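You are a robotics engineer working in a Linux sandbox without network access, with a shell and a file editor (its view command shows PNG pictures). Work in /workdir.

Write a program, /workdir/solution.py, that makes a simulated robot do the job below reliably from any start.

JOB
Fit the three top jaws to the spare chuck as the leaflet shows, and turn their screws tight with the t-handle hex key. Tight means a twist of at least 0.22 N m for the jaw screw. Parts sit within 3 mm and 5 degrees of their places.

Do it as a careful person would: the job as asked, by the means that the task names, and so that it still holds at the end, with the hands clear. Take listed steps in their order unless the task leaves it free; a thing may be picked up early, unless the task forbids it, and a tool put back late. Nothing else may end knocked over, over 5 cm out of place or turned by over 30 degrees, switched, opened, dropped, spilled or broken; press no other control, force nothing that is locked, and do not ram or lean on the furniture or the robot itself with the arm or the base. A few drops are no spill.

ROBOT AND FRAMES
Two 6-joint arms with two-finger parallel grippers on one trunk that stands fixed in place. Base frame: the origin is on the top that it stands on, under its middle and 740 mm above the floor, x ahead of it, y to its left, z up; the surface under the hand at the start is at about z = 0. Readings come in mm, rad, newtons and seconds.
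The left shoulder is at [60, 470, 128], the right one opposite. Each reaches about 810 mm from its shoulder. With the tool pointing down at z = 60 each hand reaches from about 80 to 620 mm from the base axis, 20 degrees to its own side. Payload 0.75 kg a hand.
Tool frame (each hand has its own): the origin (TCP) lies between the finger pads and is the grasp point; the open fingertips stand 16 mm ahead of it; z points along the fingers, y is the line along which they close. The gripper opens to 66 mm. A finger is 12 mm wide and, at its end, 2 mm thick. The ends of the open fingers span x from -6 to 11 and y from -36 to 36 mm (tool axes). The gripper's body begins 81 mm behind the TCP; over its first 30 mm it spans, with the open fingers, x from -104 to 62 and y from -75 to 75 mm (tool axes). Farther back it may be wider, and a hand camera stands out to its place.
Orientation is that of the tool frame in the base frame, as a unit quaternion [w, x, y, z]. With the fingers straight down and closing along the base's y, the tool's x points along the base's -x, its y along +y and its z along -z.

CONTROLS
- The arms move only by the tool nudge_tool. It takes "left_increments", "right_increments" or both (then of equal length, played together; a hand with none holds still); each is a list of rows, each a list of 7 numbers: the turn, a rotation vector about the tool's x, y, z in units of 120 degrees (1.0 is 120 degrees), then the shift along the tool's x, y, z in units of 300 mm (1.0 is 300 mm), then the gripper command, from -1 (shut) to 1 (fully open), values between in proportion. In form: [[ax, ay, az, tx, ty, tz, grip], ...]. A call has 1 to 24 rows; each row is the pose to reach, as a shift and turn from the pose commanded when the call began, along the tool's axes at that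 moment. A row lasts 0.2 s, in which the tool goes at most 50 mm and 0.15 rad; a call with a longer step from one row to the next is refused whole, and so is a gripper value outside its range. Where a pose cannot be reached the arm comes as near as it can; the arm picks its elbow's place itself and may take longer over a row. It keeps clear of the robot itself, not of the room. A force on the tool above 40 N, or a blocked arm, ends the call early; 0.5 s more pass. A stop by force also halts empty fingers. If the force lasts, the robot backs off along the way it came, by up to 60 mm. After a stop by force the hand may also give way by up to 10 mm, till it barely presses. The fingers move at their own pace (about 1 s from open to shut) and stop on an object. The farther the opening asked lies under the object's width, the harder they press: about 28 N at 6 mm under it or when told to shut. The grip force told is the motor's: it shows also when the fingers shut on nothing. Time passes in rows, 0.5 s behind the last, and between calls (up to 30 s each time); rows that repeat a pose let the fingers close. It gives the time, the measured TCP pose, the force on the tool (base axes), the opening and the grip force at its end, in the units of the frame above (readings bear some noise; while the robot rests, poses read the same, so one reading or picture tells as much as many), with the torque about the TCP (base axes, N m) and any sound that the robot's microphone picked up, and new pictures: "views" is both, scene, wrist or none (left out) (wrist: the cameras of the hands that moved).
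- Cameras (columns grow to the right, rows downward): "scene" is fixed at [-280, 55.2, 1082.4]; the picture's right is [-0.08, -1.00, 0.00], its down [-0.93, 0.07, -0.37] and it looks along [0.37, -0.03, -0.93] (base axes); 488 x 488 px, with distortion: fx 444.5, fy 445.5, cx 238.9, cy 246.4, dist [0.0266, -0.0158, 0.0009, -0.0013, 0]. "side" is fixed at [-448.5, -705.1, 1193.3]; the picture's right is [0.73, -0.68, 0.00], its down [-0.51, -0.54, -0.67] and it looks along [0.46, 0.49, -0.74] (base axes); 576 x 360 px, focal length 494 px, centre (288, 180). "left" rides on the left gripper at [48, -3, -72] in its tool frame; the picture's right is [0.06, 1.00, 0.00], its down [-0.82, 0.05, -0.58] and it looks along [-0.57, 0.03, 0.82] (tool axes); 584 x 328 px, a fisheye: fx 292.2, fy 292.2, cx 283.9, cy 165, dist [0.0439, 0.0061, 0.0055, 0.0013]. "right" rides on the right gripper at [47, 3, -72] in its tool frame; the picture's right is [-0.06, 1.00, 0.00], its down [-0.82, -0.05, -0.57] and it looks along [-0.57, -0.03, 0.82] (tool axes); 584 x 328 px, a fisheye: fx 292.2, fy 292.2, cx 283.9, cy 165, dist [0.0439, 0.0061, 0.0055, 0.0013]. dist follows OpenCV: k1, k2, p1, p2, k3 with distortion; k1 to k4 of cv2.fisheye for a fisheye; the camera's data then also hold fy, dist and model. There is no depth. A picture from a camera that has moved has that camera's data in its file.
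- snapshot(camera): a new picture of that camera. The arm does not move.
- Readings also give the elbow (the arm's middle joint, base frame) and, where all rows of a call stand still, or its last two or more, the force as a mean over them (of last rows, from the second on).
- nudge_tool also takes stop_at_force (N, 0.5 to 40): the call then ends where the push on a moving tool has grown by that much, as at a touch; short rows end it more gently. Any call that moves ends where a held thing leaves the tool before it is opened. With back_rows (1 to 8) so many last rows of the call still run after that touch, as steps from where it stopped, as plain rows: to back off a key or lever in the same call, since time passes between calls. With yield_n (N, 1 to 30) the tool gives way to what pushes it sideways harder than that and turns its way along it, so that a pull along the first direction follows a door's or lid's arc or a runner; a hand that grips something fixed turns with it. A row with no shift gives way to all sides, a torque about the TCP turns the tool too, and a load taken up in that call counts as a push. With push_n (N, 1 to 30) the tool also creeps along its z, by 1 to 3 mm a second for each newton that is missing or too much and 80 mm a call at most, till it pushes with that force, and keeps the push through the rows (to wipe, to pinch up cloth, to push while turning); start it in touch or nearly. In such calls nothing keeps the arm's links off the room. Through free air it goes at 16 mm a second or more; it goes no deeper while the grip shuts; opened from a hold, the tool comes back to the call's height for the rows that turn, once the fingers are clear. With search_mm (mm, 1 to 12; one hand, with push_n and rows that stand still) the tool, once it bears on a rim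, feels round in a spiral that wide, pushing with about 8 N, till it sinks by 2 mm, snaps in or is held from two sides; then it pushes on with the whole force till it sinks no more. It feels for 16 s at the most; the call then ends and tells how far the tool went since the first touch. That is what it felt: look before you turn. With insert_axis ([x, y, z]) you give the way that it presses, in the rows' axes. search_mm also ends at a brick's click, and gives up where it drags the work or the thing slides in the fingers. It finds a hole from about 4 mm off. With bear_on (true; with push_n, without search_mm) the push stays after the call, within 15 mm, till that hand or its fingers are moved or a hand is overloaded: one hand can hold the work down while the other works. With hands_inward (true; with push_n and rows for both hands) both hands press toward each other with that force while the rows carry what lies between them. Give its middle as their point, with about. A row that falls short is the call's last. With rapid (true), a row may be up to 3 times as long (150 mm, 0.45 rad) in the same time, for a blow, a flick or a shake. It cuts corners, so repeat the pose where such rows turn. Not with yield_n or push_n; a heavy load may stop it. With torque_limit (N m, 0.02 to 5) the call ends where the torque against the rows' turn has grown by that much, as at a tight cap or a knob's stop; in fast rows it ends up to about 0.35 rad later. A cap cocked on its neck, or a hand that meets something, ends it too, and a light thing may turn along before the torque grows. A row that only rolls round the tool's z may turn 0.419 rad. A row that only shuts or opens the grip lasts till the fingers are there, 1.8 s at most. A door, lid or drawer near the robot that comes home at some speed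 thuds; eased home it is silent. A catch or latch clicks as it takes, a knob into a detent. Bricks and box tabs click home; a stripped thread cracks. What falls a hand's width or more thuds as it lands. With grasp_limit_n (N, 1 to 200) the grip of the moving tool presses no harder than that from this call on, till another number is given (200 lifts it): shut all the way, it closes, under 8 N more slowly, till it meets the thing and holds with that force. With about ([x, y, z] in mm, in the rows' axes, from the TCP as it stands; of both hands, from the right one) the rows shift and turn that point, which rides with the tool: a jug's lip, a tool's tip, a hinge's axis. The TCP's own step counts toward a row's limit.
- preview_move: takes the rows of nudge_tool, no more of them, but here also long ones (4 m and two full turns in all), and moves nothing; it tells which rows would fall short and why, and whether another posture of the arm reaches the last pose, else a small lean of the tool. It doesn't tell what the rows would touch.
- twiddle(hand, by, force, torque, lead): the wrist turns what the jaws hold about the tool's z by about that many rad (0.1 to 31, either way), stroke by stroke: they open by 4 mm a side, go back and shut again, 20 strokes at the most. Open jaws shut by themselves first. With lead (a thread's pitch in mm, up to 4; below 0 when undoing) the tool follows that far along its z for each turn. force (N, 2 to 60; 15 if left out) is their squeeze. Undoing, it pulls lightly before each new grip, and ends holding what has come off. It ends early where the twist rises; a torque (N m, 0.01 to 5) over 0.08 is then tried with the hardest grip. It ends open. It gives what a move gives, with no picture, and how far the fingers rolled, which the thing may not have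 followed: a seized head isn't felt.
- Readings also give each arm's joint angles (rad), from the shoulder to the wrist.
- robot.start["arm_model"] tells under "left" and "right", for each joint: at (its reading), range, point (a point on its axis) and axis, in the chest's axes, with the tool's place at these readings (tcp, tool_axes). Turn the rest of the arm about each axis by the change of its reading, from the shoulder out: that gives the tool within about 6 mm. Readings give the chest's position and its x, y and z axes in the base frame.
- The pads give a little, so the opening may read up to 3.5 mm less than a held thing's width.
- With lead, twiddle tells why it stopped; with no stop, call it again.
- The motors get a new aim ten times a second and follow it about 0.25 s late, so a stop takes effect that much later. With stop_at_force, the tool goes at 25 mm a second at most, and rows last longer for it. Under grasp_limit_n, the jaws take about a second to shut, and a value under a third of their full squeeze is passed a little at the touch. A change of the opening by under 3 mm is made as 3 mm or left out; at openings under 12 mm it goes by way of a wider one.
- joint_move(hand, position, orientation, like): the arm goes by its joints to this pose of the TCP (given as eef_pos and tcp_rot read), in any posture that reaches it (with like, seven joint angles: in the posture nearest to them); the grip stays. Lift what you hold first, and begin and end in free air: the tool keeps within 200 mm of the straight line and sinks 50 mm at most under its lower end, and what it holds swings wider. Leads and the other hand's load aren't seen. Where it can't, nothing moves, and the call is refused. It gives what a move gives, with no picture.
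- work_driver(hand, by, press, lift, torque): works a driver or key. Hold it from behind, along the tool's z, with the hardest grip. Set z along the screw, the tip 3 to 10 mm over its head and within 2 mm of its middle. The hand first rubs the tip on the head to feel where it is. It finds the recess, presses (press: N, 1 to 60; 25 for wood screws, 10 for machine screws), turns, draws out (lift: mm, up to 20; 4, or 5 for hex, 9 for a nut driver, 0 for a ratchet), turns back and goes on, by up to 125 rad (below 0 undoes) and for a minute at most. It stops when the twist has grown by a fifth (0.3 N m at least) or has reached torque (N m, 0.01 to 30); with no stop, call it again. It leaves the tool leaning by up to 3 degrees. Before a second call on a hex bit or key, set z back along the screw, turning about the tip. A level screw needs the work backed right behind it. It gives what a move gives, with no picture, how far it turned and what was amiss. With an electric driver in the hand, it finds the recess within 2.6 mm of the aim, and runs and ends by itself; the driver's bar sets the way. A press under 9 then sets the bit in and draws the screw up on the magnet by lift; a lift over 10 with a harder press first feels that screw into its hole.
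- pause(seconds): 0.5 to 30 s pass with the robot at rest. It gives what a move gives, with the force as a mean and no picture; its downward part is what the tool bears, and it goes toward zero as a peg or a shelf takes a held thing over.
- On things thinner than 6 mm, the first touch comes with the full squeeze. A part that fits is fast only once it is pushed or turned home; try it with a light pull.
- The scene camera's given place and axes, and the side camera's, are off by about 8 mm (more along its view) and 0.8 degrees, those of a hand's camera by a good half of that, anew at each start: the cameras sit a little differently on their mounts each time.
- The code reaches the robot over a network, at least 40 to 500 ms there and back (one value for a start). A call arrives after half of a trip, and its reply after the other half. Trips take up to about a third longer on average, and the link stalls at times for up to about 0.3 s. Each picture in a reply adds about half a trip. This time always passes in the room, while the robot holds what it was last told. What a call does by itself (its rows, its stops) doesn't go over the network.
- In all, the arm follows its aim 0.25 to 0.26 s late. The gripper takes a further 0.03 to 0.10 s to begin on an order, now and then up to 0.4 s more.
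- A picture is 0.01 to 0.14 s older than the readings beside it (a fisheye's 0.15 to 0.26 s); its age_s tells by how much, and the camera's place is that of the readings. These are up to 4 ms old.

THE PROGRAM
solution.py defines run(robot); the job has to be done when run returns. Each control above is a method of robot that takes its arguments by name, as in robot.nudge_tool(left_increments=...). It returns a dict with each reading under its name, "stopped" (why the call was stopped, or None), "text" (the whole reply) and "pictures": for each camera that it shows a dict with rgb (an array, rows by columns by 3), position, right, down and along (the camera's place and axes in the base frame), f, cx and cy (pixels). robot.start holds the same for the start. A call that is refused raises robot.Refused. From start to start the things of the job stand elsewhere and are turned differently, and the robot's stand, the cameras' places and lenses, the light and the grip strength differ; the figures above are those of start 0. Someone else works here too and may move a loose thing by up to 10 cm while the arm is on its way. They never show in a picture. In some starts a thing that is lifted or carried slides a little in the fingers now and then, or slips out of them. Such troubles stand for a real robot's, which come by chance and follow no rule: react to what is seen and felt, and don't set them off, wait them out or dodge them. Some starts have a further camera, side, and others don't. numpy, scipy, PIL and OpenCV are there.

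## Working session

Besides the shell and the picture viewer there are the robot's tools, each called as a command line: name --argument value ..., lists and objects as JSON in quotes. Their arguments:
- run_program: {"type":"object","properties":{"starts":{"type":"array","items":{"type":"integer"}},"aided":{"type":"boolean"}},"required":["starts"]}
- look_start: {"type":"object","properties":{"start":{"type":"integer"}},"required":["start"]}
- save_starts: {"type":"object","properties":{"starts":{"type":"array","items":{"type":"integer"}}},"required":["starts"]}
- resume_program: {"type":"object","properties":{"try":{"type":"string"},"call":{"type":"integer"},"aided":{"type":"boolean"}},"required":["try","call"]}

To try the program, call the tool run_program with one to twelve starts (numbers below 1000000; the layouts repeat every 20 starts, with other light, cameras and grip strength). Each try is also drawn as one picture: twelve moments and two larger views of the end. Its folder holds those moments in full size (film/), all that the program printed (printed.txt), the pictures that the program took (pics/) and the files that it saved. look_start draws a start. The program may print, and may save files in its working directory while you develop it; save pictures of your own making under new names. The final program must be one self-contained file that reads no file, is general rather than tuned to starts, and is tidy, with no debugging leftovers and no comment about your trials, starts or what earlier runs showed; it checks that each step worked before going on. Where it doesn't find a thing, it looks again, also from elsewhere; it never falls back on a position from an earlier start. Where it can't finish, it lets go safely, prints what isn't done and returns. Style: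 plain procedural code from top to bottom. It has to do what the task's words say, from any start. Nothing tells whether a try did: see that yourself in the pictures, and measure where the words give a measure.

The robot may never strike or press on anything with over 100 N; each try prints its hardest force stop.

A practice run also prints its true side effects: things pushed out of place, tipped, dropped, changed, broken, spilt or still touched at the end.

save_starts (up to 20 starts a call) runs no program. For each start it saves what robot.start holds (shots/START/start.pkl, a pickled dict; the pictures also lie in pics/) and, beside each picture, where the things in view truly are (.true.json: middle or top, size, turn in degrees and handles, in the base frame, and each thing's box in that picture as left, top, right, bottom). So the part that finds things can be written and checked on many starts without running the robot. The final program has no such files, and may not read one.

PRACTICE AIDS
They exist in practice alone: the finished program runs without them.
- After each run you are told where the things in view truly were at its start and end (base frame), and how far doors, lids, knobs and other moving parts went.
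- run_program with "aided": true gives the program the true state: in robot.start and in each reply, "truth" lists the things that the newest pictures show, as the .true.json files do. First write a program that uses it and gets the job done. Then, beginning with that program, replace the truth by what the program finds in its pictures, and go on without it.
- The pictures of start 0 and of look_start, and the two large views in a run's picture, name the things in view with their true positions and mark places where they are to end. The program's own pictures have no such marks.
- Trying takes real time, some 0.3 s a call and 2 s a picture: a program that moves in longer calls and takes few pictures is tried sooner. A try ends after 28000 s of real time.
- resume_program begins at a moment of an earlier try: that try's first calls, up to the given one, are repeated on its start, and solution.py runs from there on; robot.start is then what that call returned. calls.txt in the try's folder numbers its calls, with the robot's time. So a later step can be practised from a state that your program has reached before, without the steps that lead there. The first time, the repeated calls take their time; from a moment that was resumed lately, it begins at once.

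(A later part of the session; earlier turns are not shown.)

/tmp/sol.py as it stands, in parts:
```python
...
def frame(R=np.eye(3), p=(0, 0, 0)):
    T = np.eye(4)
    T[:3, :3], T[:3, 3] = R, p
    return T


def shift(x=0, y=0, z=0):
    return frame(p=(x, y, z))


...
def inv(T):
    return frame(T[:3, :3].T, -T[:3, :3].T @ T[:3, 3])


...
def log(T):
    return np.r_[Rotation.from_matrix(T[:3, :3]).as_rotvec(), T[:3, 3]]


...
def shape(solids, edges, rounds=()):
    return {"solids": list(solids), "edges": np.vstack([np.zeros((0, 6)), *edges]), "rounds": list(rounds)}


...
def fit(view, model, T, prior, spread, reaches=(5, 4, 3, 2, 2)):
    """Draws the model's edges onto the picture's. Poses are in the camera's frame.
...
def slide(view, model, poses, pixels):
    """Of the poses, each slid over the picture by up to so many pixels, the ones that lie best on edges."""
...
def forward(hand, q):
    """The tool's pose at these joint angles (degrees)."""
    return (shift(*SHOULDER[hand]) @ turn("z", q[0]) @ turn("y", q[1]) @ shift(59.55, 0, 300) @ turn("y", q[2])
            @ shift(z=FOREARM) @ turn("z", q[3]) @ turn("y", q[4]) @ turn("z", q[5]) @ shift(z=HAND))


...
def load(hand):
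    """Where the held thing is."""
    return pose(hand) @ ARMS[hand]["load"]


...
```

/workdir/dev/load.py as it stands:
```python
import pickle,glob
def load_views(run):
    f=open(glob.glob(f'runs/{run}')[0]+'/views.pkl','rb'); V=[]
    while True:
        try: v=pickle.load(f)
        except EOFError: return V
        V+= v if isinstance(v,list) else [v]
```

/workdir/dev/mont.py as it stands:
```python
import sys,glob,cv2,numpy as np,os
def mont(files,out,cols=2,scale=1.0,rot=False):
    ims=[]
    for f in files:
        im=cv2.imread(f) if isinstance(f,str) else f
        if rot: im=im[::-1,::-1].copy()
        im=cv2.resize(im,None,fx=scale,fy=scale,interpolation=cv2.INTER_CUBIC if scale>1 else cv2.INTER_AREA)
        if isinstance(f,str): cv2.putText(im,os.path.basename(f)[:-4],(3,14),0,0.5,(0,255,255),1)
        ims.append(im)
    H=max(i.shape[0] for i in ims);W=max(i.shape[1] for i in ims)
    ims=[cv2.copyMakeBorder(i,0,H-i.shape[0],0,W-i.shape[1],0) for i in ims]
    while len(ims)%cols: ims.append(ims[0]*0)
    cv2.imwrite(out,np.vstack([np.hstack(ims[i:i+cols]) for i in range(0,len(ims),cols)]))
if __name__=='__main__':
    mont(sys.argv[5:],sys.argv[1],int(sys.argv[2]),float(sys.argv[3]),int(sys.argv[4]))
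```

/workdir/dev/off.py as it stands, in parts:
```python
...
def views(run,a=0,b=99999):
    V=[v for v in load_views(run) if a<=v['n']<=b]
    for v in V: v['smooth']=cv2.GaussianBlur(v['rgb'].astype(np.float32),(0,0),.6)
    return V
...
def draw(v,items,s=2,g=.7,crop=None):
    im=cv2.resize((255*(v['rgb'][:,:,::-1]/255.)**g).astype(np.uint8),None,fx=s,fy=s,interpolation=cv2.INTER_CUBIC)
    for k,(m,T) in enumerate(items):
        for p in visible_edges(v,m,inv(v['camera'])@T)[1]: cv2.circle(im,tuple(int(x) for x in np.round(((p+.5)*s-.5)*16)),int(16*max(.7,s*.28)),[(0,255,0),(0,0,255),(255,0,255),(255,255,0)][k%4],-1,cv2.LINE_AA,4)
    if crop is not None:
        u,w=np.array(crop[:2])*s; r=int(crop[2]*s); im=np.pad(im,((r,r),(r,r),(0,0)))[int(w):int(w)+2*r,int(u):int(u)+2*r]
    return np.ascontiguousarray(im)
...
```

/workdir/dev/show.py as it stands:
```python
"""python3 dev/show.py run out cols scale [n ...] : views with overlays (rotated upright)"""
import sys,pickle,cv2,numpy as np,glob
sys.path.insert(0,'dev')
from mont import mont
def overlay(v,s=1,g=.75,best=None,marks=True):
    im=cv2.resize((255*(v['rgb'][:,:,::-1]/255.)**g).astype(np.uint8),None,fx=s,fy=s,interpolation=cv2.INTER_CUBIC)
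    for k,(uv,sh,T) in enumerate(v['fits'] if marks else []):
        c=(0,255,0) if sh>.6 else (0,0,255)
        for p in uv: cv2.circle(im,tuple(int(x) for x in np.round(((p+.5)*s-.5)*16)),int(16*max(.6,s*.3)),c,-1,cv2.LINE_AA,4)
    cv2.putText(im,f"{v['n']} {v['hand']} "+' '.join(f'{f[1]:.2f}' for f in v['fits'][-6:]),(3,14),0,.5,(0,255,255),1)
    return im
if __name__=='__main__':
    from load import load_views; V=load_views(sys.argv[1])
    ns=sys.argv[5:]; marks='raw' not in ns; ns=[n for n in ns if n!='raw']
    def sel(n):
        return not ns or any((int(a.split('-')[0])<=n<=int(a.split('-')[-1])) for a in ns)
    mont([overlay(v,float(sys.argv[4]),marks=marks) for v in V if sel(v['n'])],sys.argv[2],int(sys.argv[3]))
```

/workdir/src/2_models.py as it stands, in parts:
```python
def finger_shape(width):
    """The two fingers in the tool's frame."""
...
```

```bash
cd /workdir && python3 dev/show.py 049_start106 v/a.png 3 1; cat runs/049_start106/dev.txt | head -30; ls dev; cat dev/hook.py dev/r4.py dev/r7.py
```

```text
[42 52s] Traceback (most recent call last):
  File "solution.py", line 1890, in run
    calibrate_mount(robot, hand)
    ~~~~~~~~~~~~~~~^^^^^^^^^^^^^
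  File "solution.py", line 689, in calibrate_mount
    raise Failed(f"the {hand} camera does not show its fingers")
<run_path>.Failed: the right camera does not show its fingers

L0.py
brief.sh
e1.py
e2.py
e3.py
e4.py
e5.py
e6.py
f1.py
f2.py
f3.py
f4.py
f5.py
fr.py
fr2.py
fr3.py
fr4.py
fr5.py
hook.py
joint.py
k1.py
keystat.py
kin.py
leaf.py
lg.py
lib0.py
load.py
m2.py
m3.py
m4.py
models0.py
models1.py
mont.py
nutstat.py
off.py
old_9_key.txt
r1.py
r2.py
r3.py
r4.py
r5.py
r6.py
r7.py
r8.py
s1.py
s2.py
show.py
slides.py
t.py
t1.py
t10.py
t2.py
t3.py
t4.py
t5.py
t6.py
t7.py
t8.py
t9.py
tri.py
vis.py
zoom.py


# ================= DEV HOOKS
import pickle, time, os, traceback
np.set_printoptions(precision=1, suppress=True, linewidth=200)
DEV = {"n": 0, "log": [], "views": [], "time": 0, "truth": None, "out": open("dev.txt", "w")}
def dp(*a):
    print(f"[{DEV['n']} {DEV['time']:.0f}s]", *a, file=DEV["out"], flush=True)
def P(T):
    return f"({T[0,3]:.1f},{T[1,3]:.1f},{T[2,3]:.1f} yaw {yaw_of(T):.1f} lean {lean_of(T):.1f})"
class Spy:
    def __init__(self, robot):
        self.r = robot; self.start = robot.start; self.Refused = robot.Refused
        DEV["truth"] = robot.start.get("truth")
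    def __getattr__(self, name):
        f = getattr(self.r, name)
        def call(**k):
            r = f(**k)
            DEV["n"] += 1
            DEV["time"] = r.get("time", DEV["time"])
            if r.get("truth"): DEV["truth"] = r["truth"]
            DEV["log"].append((DEV["n"], name, k, {a: b for a, b in r.items() if a != "pictures"}))
            if r.get("stopped"): dp("  STOP", name, r["stopped"][:200])
            return r
        return call
_look = look
def look(robot, hand):
    flush_views(3)
    v = _look(robot, hand); v["n"] = DEV["n"]; v["fits"] = []; v["truth"] = DEV["truth"]; DEV["views"].append(v); return v
VIEWS = open("views.pkl", "wb")
def flush_views(keep):
    while len(DEV["views"]) > keep:
        v = {k: x for k, x in DEV["views"].pop(0).items() if k not in ("smooth", "maps")}
        pickle.dump(v, VIEWS); VIEWS.flush()
_locate = locate
def locate(view, model, *a, **k):
    r = _locate(view, model, *a, **k)
    if "fits" in view and r[1] > 0.3:
        view["fits"].append((visible_edges(view, model, inv(view["camera"]) @ r[0])[1], r[1], r[0]))
    return r
def checkpoint(name, state):
    pickle.dump((DEV["n"], ARMS, state), open(f"ck_{name}.pkl", "wb")); dp("checkpoint", name)
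def restore(robot, path):
    n, arms, state = pickle.load(open(path, "rb"))
    DEV["n"] = n; ARMS.update(arms); note(robot.start)
    if isinstance(state, dict):
        state.setdefault("lost", []); state.setdefault("stands", []); state.setdefault("home", None)
        for s in state["slots"]: s.setdefault("head", HEAD_LOOSE)
    return state
def finish():
    pickle.dump(DEV["log"], open("log.pkl", "wb"))
    flush_views(0)
main = run
def run(robot):
    t = time.process_time()
    try:
        main(Spy(robot))
    except Exception:
        print(traceback.format_exc()[-130:]); dp(traceback.format_exc())
    finally:
        finish(); print("calls", DEV["n"], "time", round(DEV["time"]), "cpu", round(time.process_time() - t))
def trace(name, show=lambda r: r):
    f = globals()[name]
    def g(*a, **k):
        r = f(*a, **k)
        try: dp(name, show(r))
        except Exception as e: dp(name, "?", e)
        return r
    globals()[name] = g
trace("pick", lambda r: r and [(a["width"], P(inv(a["load"]))) for a in ARMS.values() if a["held"]])
trace("choose_grip", lambda r: r and (P(r[1]), round(180 - lean_of(r[1] @ r[2])), round(yaw_of(r[1] @ r[2])), r[3]))
_survey = survey
def survey(robot, world, hand, wanted):
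    n = DEV["n"]; _survey(robot, world, hand, wanted)
    if DEV["n"] > n: dp("survey", {k: [tuple(int(round(x)) for x in (*T[:3, 3], lean_of(T))) for T in world[k]] for k in wanted})
def flow(robot, world):
    for name in STEPS:
        for k, slot in enumerate(world["slots"]):
            if not slot[name]:
                fit_part(robot, world, slot, name); checkpoint(f"{name}{k}", world)
    tighten_all(robot, world)
    print("ALL DONE")
def main(robot):
    world = restore(robot, "/workdir/runs/047_start91/ck_spilt.pkl")
    for slot in world["slots"]: slot["tight"] = True
    tighten_all(robot, world)
    print("DONE")
```

View /workdir/v/a.png

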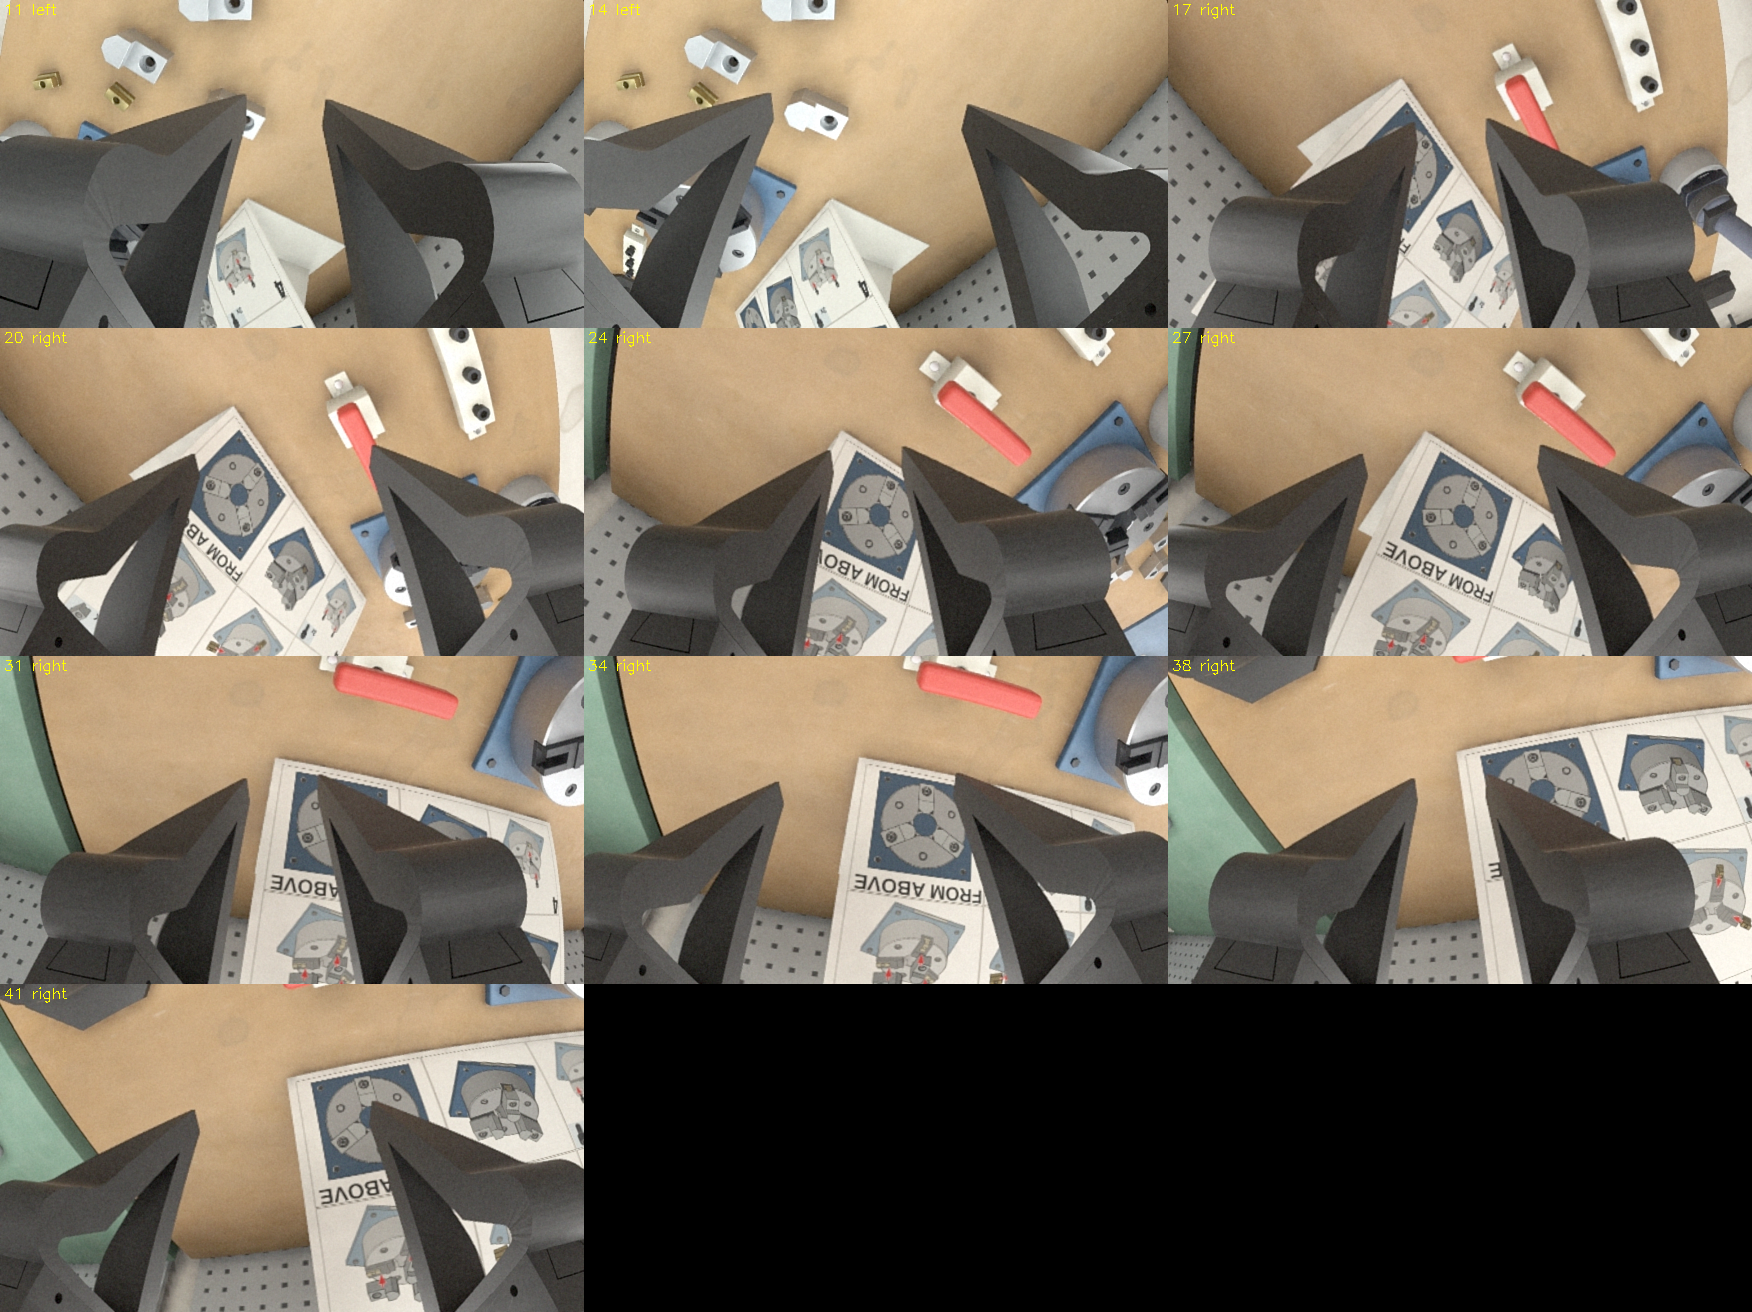

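```bash
cd /workdir && cat dev/off.py dev/show.py dev/brief.sh dev/keystat.py dev/t6.py dev/lg.py; df -h . | tail -1
```

```text
import pickle,sys,json,glob,time,numpy as np
exec(''.join(open(f).read() for f in sorted(glob.glob('src/[1-9]*.py'))))
np.set_printoptions(precision=2,suppress=True,linewidth=200)
sys.path.insert(0,'dev')
from mont import mont
from load import load_views
def views(run,a=0,b=99999):
    V=[v for v in load_views(run) if a<=v['n']<=b]
    for v in V: v['smooth']=cv2.GaussianBlur(v['rgb'].astype(np.float32),(0,0),.6)
    return V
def ck(run,name): return pickle.load(open(f'runs/{run}/ck_{name}.pkl','rb'))
def truth(run):
    s=int(run.split('start')[1])%20; out={}
    for f in glob.glob(f'shots/{s}/pics/*.true.json'):
        for t in json.load(open(f))['things']: out[t['name'],tuple(t['centre'])]=t
    return list(out.values())
def P(T): return f"({T[0,3]:.1f},{T[1,3]:.1f},{T[2,3]:.1f} yaw {yaw_of(T):.1f} lean {lean_of(T):.1f})"
def draw(v,items,s=2,g=.7,crop=None):
    im=cv2.resize((255*(v['rgb'][:,:,::-1]/255.)**g).astype(np.uint8),None,fx=s,fy=s,interpolation=cv2.INTER_CUBIC)
    for k,(m,T) in enumerate(items):
        for p in visible_edges(v,m,inv(v['camera'])@T)[1]: cv2.circle(im,tuple(int(x) for x in np.round(((p+.5)*s-.5)*16)),int(16*max(.7,s*.28)),[(0,255,0),(0,0,255),(255,0,255),(255,255,0)][k%4],-1,cv2.LINE_AA,4)
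    if crop is not None:
        u,w=np.array(crop[:2])*s; r=int(crop[2]*s); im=np.pad(im,((r,r),(r,r),(0,0)))[int(w):int(w)+2*r,int(u):int(u)+2*r]
    return np.ascontiguousarray(im)
def rect(v,T,ax,rng,s=6,g=.6):
    u,w=np.meshgrid(np.arange(rng[0],rng[1],1/s),np.arange(rng[3],rng[2],-1/s))
    uv=project(v,apply(inv(v['camera'])@T,np.stack(np.broadcast_arrays(*ax(u,w)),-1)))
    im=cv2.remap(v['rgb'][:,:,::-1].copy(),uv.astype(np.float32),None,cv2.INTER_CUBIC)
    im=(255*(im/255.)**g).astype(np.uint8)
    for x in range(-200,200,5):
        X=int((x-rng[0])*s); Y=int((rng[3]-x)*s); l=12 if x%10==0 else 6
        cv2.line(im,(X,0),(X,l),(255,0,0),1); cv2.line(im,(0,Y),(l,Y),(255,0,0),1)
        if x%10==0: cv2.putText(im,str(x),(X-8,25),0,.4,(255,0,0),1); cv2.putText(im,str(x),(14,Y+4),0,.4,(255,0,0),1)
    return im
def joint(fn,d,free,items,reaches=(4,3,3,2,2,2,1.5),sig=2.0):
    """items: [view, T in camera frame]"""
    d=dict(d); d0=dict(d)
    for reach in reaches:
        m=fn(d); dm=[]
        for k in free:
            e=dict(d); e[k]+=1e-3; dm.append((fn(e)['edges'][:,:3]-m['edges'][:,:3])/1e-3)
        n=len(free); A=np.eye(n)/sig**2; b=np.array([(d0[k]-d[k])/sig**2 for k in free]); keep=[];res=[]
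        for v,T in items:
            i,uv,nr=visible_edges(v,m,T)
            if len(i)<12: keep.append(None); continue
            off,cl=find_steps(v,uv,nr,reach); w=cl*np.where(crowded(uv,nr),.2,1)/(1+(off/(.35*reach))**2)**2
            Q=m['edges'][i,:3]
            J=np.column_stack([((project(v,apply(T@exp(x),Q))-uv)*nr).sum(1)/1e-4 for x in np.eye(6)*1e-4])
            K=np.column_stack([((project(v,apply(T,Q+x[i]*1e-3))-uv)*nr).sum(1)/1e-3 for x in dm])
            Hp=J.T@(w[:,None]*J)+np.diag([100,100,100,.003,.003,.003]); Hpk=J.T@(w[:,None]*K); g=J.T@(w*off)
            Hi=np.linalg.inv(Hp)
            A+=K.T@(w[:,None]*K)-Hpk.T@Hi@Hpk; b+=K.T@(w*off)-Hpk.T@Hi@g
            keep.append((Hi,Hpk,g)); res.append(np.mean(np.minimum(2*cl,1)*(np.abs(off)<.7)))
        x=np.linalg.solve(A,b)
        for k,val in zip(free,x): d[k]+=val
        for it,kp in zip(items,keep):
            if kp: it[1]=it[1]@exp(kp[0]@(kp[2]-kp[1]@x))
    s=np.sqrt(np.diag(np.linalg.inv(A)))*.4
    print(' '.join(f'{k}={d[k]:.2f}({e:.2f})' for k,e in zip(free,s))); print('shares',np.round(res,2))
    return d
"""python3 dev/show.py run out cols scale [n ...] : views with overlays (rotated upright)"""
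import sys,pickle,cv2,numpy as np,glob
sys.path.insert(0,'dev')
from mont import mont
def overlay(v,s=1,g=.75,best=None,marks=True):
    im=cv2.resize((255*(v['rgb'][:,:,::-1]/255.)**g).astype(np.uint8),None,fx=s,fy=s,interpolation=cv2.INTER_CUBIC)
    for k,(uv,sh,T) in enumerate(v['fits'] if marks else []):
        c=(0,255,0) if sh>.6 else (0,0,255)
        for p in uv: cv2.circle(im,tuple(int(x) for x in np.round(((p+.5)*s-.5)*16)),int(16*max(.6,s*.3)),c,-1,cv2.LINE_AA,4)
    cv2.putText(im,f"{v['n']} {v['hand']} "+' '.join(f'{f[1]:.2f}' for f in v['fits'][-6:]),(3,14),0,.5,(0,255,255),1)
    return im
if __name__=='__main__':
    from load import load_views; V=load_views(sys.argv[1])
    ns=sys.argv[5:]; marks='raw' not in ns; ns=[n for n in ns if n!='raw']
    def sel(n):
        return not ns or any((int(a.split('-')[0])<=n<=int(a.split('-')[-1])) for a in ns)
    mont([overlay(v,float(sys.argv[4]),marks=marks) for v in V if sel(v['n'])],sys.argv[2],int(sys.argv[3]))
#!/bin/bash
# notable lines of runs
for r in "$@"; do echo "== $r $(tail -1 $r/printed.txt)"; grep -v "torque grew" $r/dev.txt | grep -E "SLIPPED|STOP|pick False|choose_grip None|put down|fallen|Error|Failed|not held" | cut -c1-110 | head -${N:-12}; done
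import re,sys,glob,numpy as np
rows=[]
for d in sys.argv[1:]:
    L=open(d+'/dev.txt').read().split('\n'); cur=None; n=0; per=[]; loads=[]
    for l in L:
        m=re.search(r'sighted .* load \[(.*)\]',l)
        if m: load=[float(x) for x in m.group(1).split()]; loads.append(load)
        m=re.search(r'over \(([-\d.]+),([-\d.]+),([-\d.]+)',l)
        if m: cur={'run':d[5:],'over':[float(x) for x in m.groups()],'load':load,'st':[]}; rows.append(cur); n+=1
        m=re.search(r'\] down \(([-\d.]+),([-\d.]+),([-\d.]+)',l)
        if m: cur['down']=[float(x) for x in m.groups()]
        m=re.search(r'\]     \[.*?\] \[(.*?)\] \[(.*?)\]',l)
        if m: cur['st'].append([float(x) for x in m.group(1).split()]+[float(m.group(2).split(',')[2])])
        if 'checkpoint tight' in l: per.append(n); n=0
    if loads:
        A=np.array(loads); print(d[5:],per,n or '', 'x %.1f..%.1f z %.1f..%.1f'%(A[:,0].min(),A[:,0].max(),A[:,2].min(),A[:,2].max()))
rows=[r for r in rows if r['st'] and abs(r['load'][0])<3.5]
off=np.array([np.hypot(*r['down'][:2]) for r in rows]); drop=np.array([r['st'][-1][2]<26.5 for r in rows])
for a,b in ((0,.7),(.7,1.2),(1.2,1.7),(1.7,2.2),(2.2,2.8),(2.8,3.5),(3.5,9)):
    k=(off>=a)&(off<b); print(a,b,k.sum(),round(drop[k].mean(),2) if k.any() else '')
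D=np.array([np.subtract(r['down'],r['over']) for r in rows]); print('drift mean',D.mean(0).round(2),'sd',D.std(0).round(2))
import collections
print('quarter of drop',collections.Counter(next((k for k,s in enumerate(r['st']) if s[2]<min(26.5,r['down'][2]-1) or s[2]<25.5),9) for r in rows))
exec(open('dev/off.py').read())
V=views(sys.argv[1],int(sys.argv[2]),int(sys.argv[3])); ims=[]
for v in V:
    f=v['fits'][-1]; T=f[2]
    c=project(v,apply(inv(v['camera'])@T,[(0,0,45)]))[0]
    im=draw(v,[(KEY,T)],s=3,crop=(c[0],c[1],95),g=.55); cv2.putText(im,f"{v['n']} {f[1]:.2f}",(5,20),0,.6,(0,255,255),2); ims.append(im)
cv2.imwrite('v/a.png',np.vstack([np.hstack(ims[:2]),np.hstack(ims[2:4])]))
import pickle,sys,glob,numpy as np
L=pickle.load(open(glob.glob('runs/'+sys.argv[1])[0]+'/log.pkl','rb')); h=sys.argv[2]; a,b=int(sys.argv[3]),int(sys.argv[4])
for n,name,k,r in L:
    if a<=n<=b:
        if 'time' not in r: print(n,name,r['text'][:150] if name!='snapshot' else ''); continue
        rows=k.get(h+'_increments',[])
        extra=[l for l in r['text'].split('\n') if not l.startswith(('time','left_','right_','chest','left joints','right joints'))]
        print(n,name[:5],len(rows),{x:y for x,y in k.items() if 'incr' not in x and x!='seconds'} or '',r['time'],r[h+'_eef_pos'],'F',r[h+'_contact_force'],'w',r[h+'_width'],r[h+'_grip_force'],*extra)
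/dev/vda        252G   13G   69G  16% /
```

```bash
cd /workdir && cat > dev/t11.py <<'E'
exec(open('dev/off.py').read())
V=views(sys.argv[1],0,45); ims=[]
for a,b in zip(V[::2],V[1::2]):
    vs=[a,b]; view=b; hand=b['hand']
    axes = Rotation.from_matrix(np.column_stack([view["right"], view["down"], view["along"]])).as_matrix()
    told = inv(frame(axes, view["position"])) @ forward(hand, view["q"])
    outlines = [shape([], [finger_shape(v["width"])["edges"]]) for v in vs]
    T0 = T = slide(view, outlines[-1], [told @ shift(z=z) for z in range(-12, 13, 3)], 32)[0]
    shares=[]
    for k in (1,0,1,0):
        T, share, _ = fit(vs[k], outlines[k], T, told, (0.3, 0.3, 0.3, 6, 6, 6)); shares.append(share)
    print(hand,b['n'],np.round(shares,2),log(inv(told)@T0)[3:],np.degrees(log(inv(told)@T)[:3]),log(inv(told)@T)[3:],b['f'],b['cx'],b['cy'],a['width'],b['width'], inv(told)[:3,3])
    for k in (0,1):
        vs[k]['camera']=np.eye(4); vs[k]['blocked']=[]
        ims.append(draw(vs[k],[(outlines[k],T),(outlines[k],told)],s=1.5))
mont(ims[2:6],'v/a.png',2)
E
python3 dev/t11.py 049_start106
```

```text
left 14 [0.96 0.95 0.96 0.95] [4.27 0.03 2.99] [-0.15 -0.44  0.16] [4.53 0.02 4.33] 292.2 283.9 165.0 26.0 66.0 [ 48.04  -2.74 -70.97]
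right 20 [0.66 0.55 0.66 0.55] [-5.17  0.55  2.27] [-0.21 -0.08  0.09] [-6.23  0.17  5.44] 292.2 283.9 165.0 26.0 66.0 [ 46.48   2.22 -71.13]
right 27 [0.85 0.66 0.85 0.66] [-2.3  -0.9  -7.94] [-0.29 -0.03  0.09] [-2.4  -2.09 -7.15] 292.2 283.9 165.0 26.0 66.0 [ 46.4    2.73 -71.08]
right 34 [0.85 0.82 0.46 0.63] [-2.51 -0.66 -8.1 ] [-0.33  0.04  0.14] [-4.3   0.79 -3.17] 292.2 283.9 165.0 26.0 66.0 [ 46.1    3.08 -71.21]
right 41 [0.85 0.68 0.85 0.68] [ -1.67  -0.35 -10.45] [-0.33  0.02  0.12] [-2.22 -1.19 -7.53] 292.2 283.9 165.0 26.0 66.0 [ 46.51   3.58 -71.28]
```

View /workdir/v/a.png

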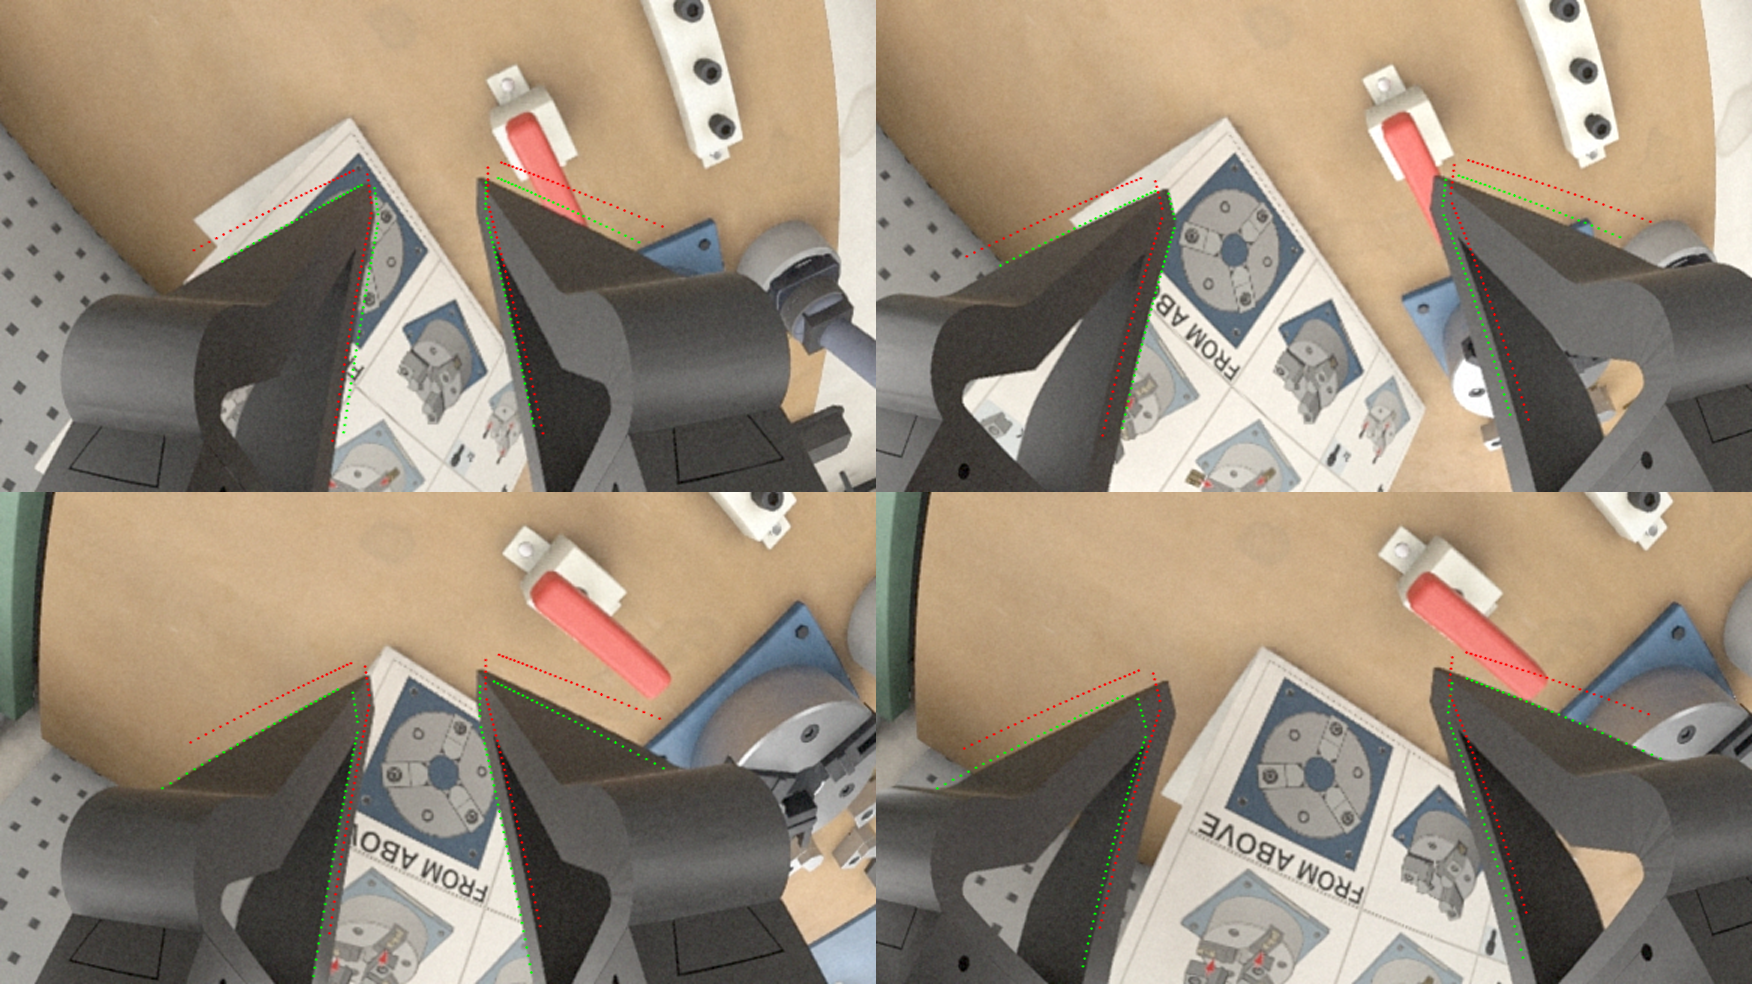

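```bash
cd /workdir && cat dev/load.py; cat > dev/t11.py <<'E'
exec(open('dev/off.py').read())
def first_views(run,n):
    out=[]
    with open(f'runs/{run}/views.pkl','rb') as f:
        while True:
            try: v=pickle.load(f)
            except EOFError: break
            if 'camera' in v: break
            v['smooth']=cv2.GaussianBlur(v['rgb'].astype(np.float32),(0,0),.6); out.append(v)
    return out
def fit_fingers(views,told,start):
    outlines = [shape([], [finger_shape(v["width"])["edges"]]) for v in views]
    T, shares = slide(views[1], outlines[1], [start], 32)[0], []
    for k in (1,0,1,0):
        T, share, _ = fit(views[k], outlines[k], T, told, (0.3, 0.3, 0.3, 6, 6, 6)); shares.append(share)
    return min(shares[2:]),T
for run in sys.argv[1:]:
  run=run.replace('runs/','')
  V=first_views(run,10)
  for a,b in zip(V[::2],V[1::2]):
    vs=[a,b]; view=b; hand=b['hand']
    axes = Rotation.from_matrix(np.column_stack([view["right"], view["down"], view["along"]])).as_matrix()
    told = inv(frame(axes, view["position"])) @ forward(hand, view["q"])
    R=[fit_fingers(vs,told,shift(z=z)@told) for z in range(-20,21,2)]
    s,T=max(R,key=lambda r:r[0])
    others=[r[0] for r in R if np.linalg.norm(r[1][:3,3]-T[:3,3])>1]
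    print(run,hand,b['n'],round(s,2),'next',round(max(others,default=0),2),'n',len(R)-len(others),(T-told)[:3,3],np.degrees(log(inv(told)@T)[:3]))
E
python3 dev/t11.py runs/049_* runs/043_*
```

```text
import pickle,glob
def load_views(run):
    f=open(glob.glob(f'runs/{run}')[0]+'/views.pkl','rb'); V=[]
    while True:
        try: v=pickle.load(f)
        except EOFError: return V
        V+= v if isinstance(v,list) else [v]
049_start100 left 14 0.88 next 0.67 n 9 [-4.81  0.65  7.22] [ 0.3  -0.47 -0.11]
049_start100 right 20 0.93 next 0.46 n 14 [-5.26  4.44 -0.94] [ 0.25 -0.19 -0.24]
049_start101 left 14 0.92 next 0.41 n 11 [-2.64 -0.93 -0.05] [-0.03 -0.6   0.03]
049_start101 right 20 0.96 next 0.66 n 11 [ 0.34 -1.79  3.96] [ 0.    0.15 -0.07]
049_start103 left 14 0.93 next 0.69 n 6 [ 4.71 -3.5  13.99] [0.15 0.31 0.15]
049_start103 left 21 0.88 next 0.66 n 6 [ 4.91 -4.05 14.31] [0.14 0.3  0.03]
049_start103 left 28 0.91 next 0.65 n 6 [ 4.92 -3.93 14.5 ] [0.2  0.36 0.06]
049_start103 left 35 0.9 next 0.54 n 9 [ 4.92 -4.57 14.18] [0.23 0.34 0.03]
049_start103 right 41 0.93 next 0.63 n 12 [-3.95 -3.45 -3.09] [ 0.05  0.15 -0.1 ]
049_start104 left 14 0.94 next 0.57 n 11 [-2.64 -4.96  4.24] [0.28 0.1  0.01]
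049_start104 right 20 0.95 next 0.64 n 9 [3.84 1.4  0.99] [ 0.46 -0.2  -0.54]
049_start105 left 14 0.93 next 0.51 n 12 [-5.67 -1.09  0.79] [ 0.01 -0.13  0.45]
049_start105 right 20 0.94 next 0.46 n 9 [0.96 0.06 8.95] [-0.02 -0.32 -0.2 ]
049_start106 left 14 0.95 next 0.61 n 11 [ 0.28 -6.19  0.94] [-0.15 -0.44  0.15]
049_start106 right 20 0.92 next 0.57 n 7 [-1.08  1.55 13.4 ] [-0.38 -0.02  0.05]
049_start106 right 27 0.91 next 0.66 n 7 [-0.61  1.53 13.26] [-0.32  0.02  0.07]
049_start106 right 34 0.89 next 0.82 n 6 [-0.09  1.78 13.64] [-0.31 -0.    0.09]
049_start106 right 41 0.95 next 0.68 n 7 [ 0.27  1.44 13.25] [-0.31  0.04  0.05]
049_start107 left 14 0.93 next 0.65 n 10 [3.68 0.72 4.19] [ 0.46 -0.01 -0.06]
049_start107 right 20 0.93 next 0.66 n 11 [-0.25 -6.54  6.74] [-0.29  0.04 -0.14]
049_start108 left 14 0.9 next 0.46 n 10 [-1.69 -5.    9.39] [-0.13 -0.22  0.38]
049_start108 right 20 0.95 next 0.46 n 9 [-3.33  3.21 -9.22] [-0.17 -0.32 -0.22]
049_start109 left 14 0.89 next 0.48 n 10 [-0.33  2.1   0.87] [ 0.41 -0.25  0.02]
049_start109 right 20 0.93 next 0.63 n 9 [-1.05 -3.66  3.66] [ 0.06 -0.37 -0.29]
049_start110 left 14 0.91 next 0.47 n 8 [ 0.82  1.65 -3.5 ] [-0.19 -0.01  0.41]
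049_start110 right 20 0.94 next 0.73 n 10 [-5.04 -0.5  -3.9 ] [ 0.28 -0.1  -0.26]
049_start111 left 14 0.94 next 0.66 n 9 [-3.32 -3.38  1.81] [ 0.3  -0.09  0.19]
049_start111 right 20 0.93 next 0.46 n 11 [4.55 2.12 7.2 ] [-0.24 -0.01 -0.17]
049_start112 left 14 0.92 next 0.47 n 10 [ 0.18 -0.48 -0.12] [ 0.15 -0.25  0.22]
049_start112 right 20 0.96 next 0.43 n 8 [ 4.97  0.25 -6.17] [-0.47  0.03 -0.15]
043_start102 left 14 0.87 next 0.48 n 11 [-3.79 -5.17  2.56] [ 0.27 -0.18  0.1 ]
043_start102 right 20 0.92 next 0.45 n 8 [4.56 3.23 0.67] [ 0.39 -0.22 -0.33]
043_start86 left 14 0.92 next 0.64 n 12 [ 1.15 -2.08  7.86] [-0.01 -0.02  0.2 ]
043_start86 right 20 0.93 next 0.6 n 9 [ 1.91 -3.55 10.97] [-0.13 -0.05 -0.15]
043_start90 left 14 0.96 next 0.27 n 12 [ 2.93 -1.99 -2.09] [ 0.34 -0.02 -0.14]
043_start90 right 20 0.95 next 0.57 n 12 [-1.88 -1.57  4.68] [-0.27 -0.12 -0.13]
043_start91 left 14 0.95 next 0.62 n 10 [-0.48  1.81  4.58] [ 0.27 -0.29  0.1 ]
043_start91 right 20 0.95 next 0.68 n 14 [ 1.32 -6.29  0.26] [ 0.08  0.31 -0.24]
043_start92 left 14 0.91 next 0.55 n 13 [ 4.45 -1.03  0.19] [ 0.15 -0.35 -0.19]
043_start92 right 20 0.96 next 0.66 n 7 [-1.53 -1.43 13.48] [-0.29 -0.31 -0.04]
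043_start92 right 27 0.96 next 0.68 n 7 [-1.44 -1.74 13.35] [-0.32 -0.32 -0.06]
043_start92 right 34 0.97 next 0.68 n 7 [-2.12 -1.95 13.13] [-0.29 -0.29 -0.09]
043_start92 right 41 0.95 next 0.68 n 8 [-2.54 -2.22 12.99] [-0.3  -0.29 -0.06]
043_start93 left 14 0.92 next 0.42 n 15 [ 3.69  2.48 -4.2 ] [ 0.05 -0.38  0.14]
043_start93 right 20 0.94 next 0.69 n 4 [-1.59 -1.86 -2.25] [ 0.07 -0.09 -0.61]
043_start94 left 14 0.91 next 0.63 n 11 [ 2.29 -2.2   6.45] [ 0.24 -0.26  0.16]
043_start94 right 20 0.95 next 0.5 n 8 [3.48 5.22 2.22] [-0.05 -0.08 -0.13]
043_start95 left 14 0.88 next 0.51 n 14 [ 3.75  1.07 -4.15] [ 0.27 -0.02  0.07]
043_start95 right 20 0.95 next 0.47 n 9 [ 1.13 -1.49 -9.77] [ 0.22  0.03 -0.42]
043_start96 left 14 0.91 next 0.67 n 11 [4.64 0.7  3.34] [ 0.08 -0.37  0.05]
043_start96 right 20 0.94 next 0.63 n 10 [-3.86 -2.74  6.52] [-0.21 -0.04 -0.13]
043_start97 left 14 0.95 next 0.67 n 11 [ 1.46 -4.58  6.36] [0.26 0.05 0.09]
043_start97 right 20 0.94 next 0.66 n 10 [-2.73 -2.07  9.19] [ 0.06 -0.13 -0.08]
043_start98 left 14 0.95 next 0.72 n 12 [-0.63 -3.91  3.29] [ 0.03 -0.1  -0.02]
043_start98 right 20 0.95 next 0.35 n 11 [-0.99 -5.86 -8.23] [-0.22  0.07 -0.1 ]
043_start98 right 27 0.96 next 0.24 n 14 [-0.59 -5.11 -7.83] [-0.2   0.14 -0.11]
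043_start99 left 14 0.9 next 0.5 n 10 [-1.15 -3.27  0.25] [ 0.59 -0.16 -0.11]
043_start99 right 20 0.91 next 0.28 n 10 [ 0.05 -4.3  -6.35] [-0.59  0.1   0.07]
```

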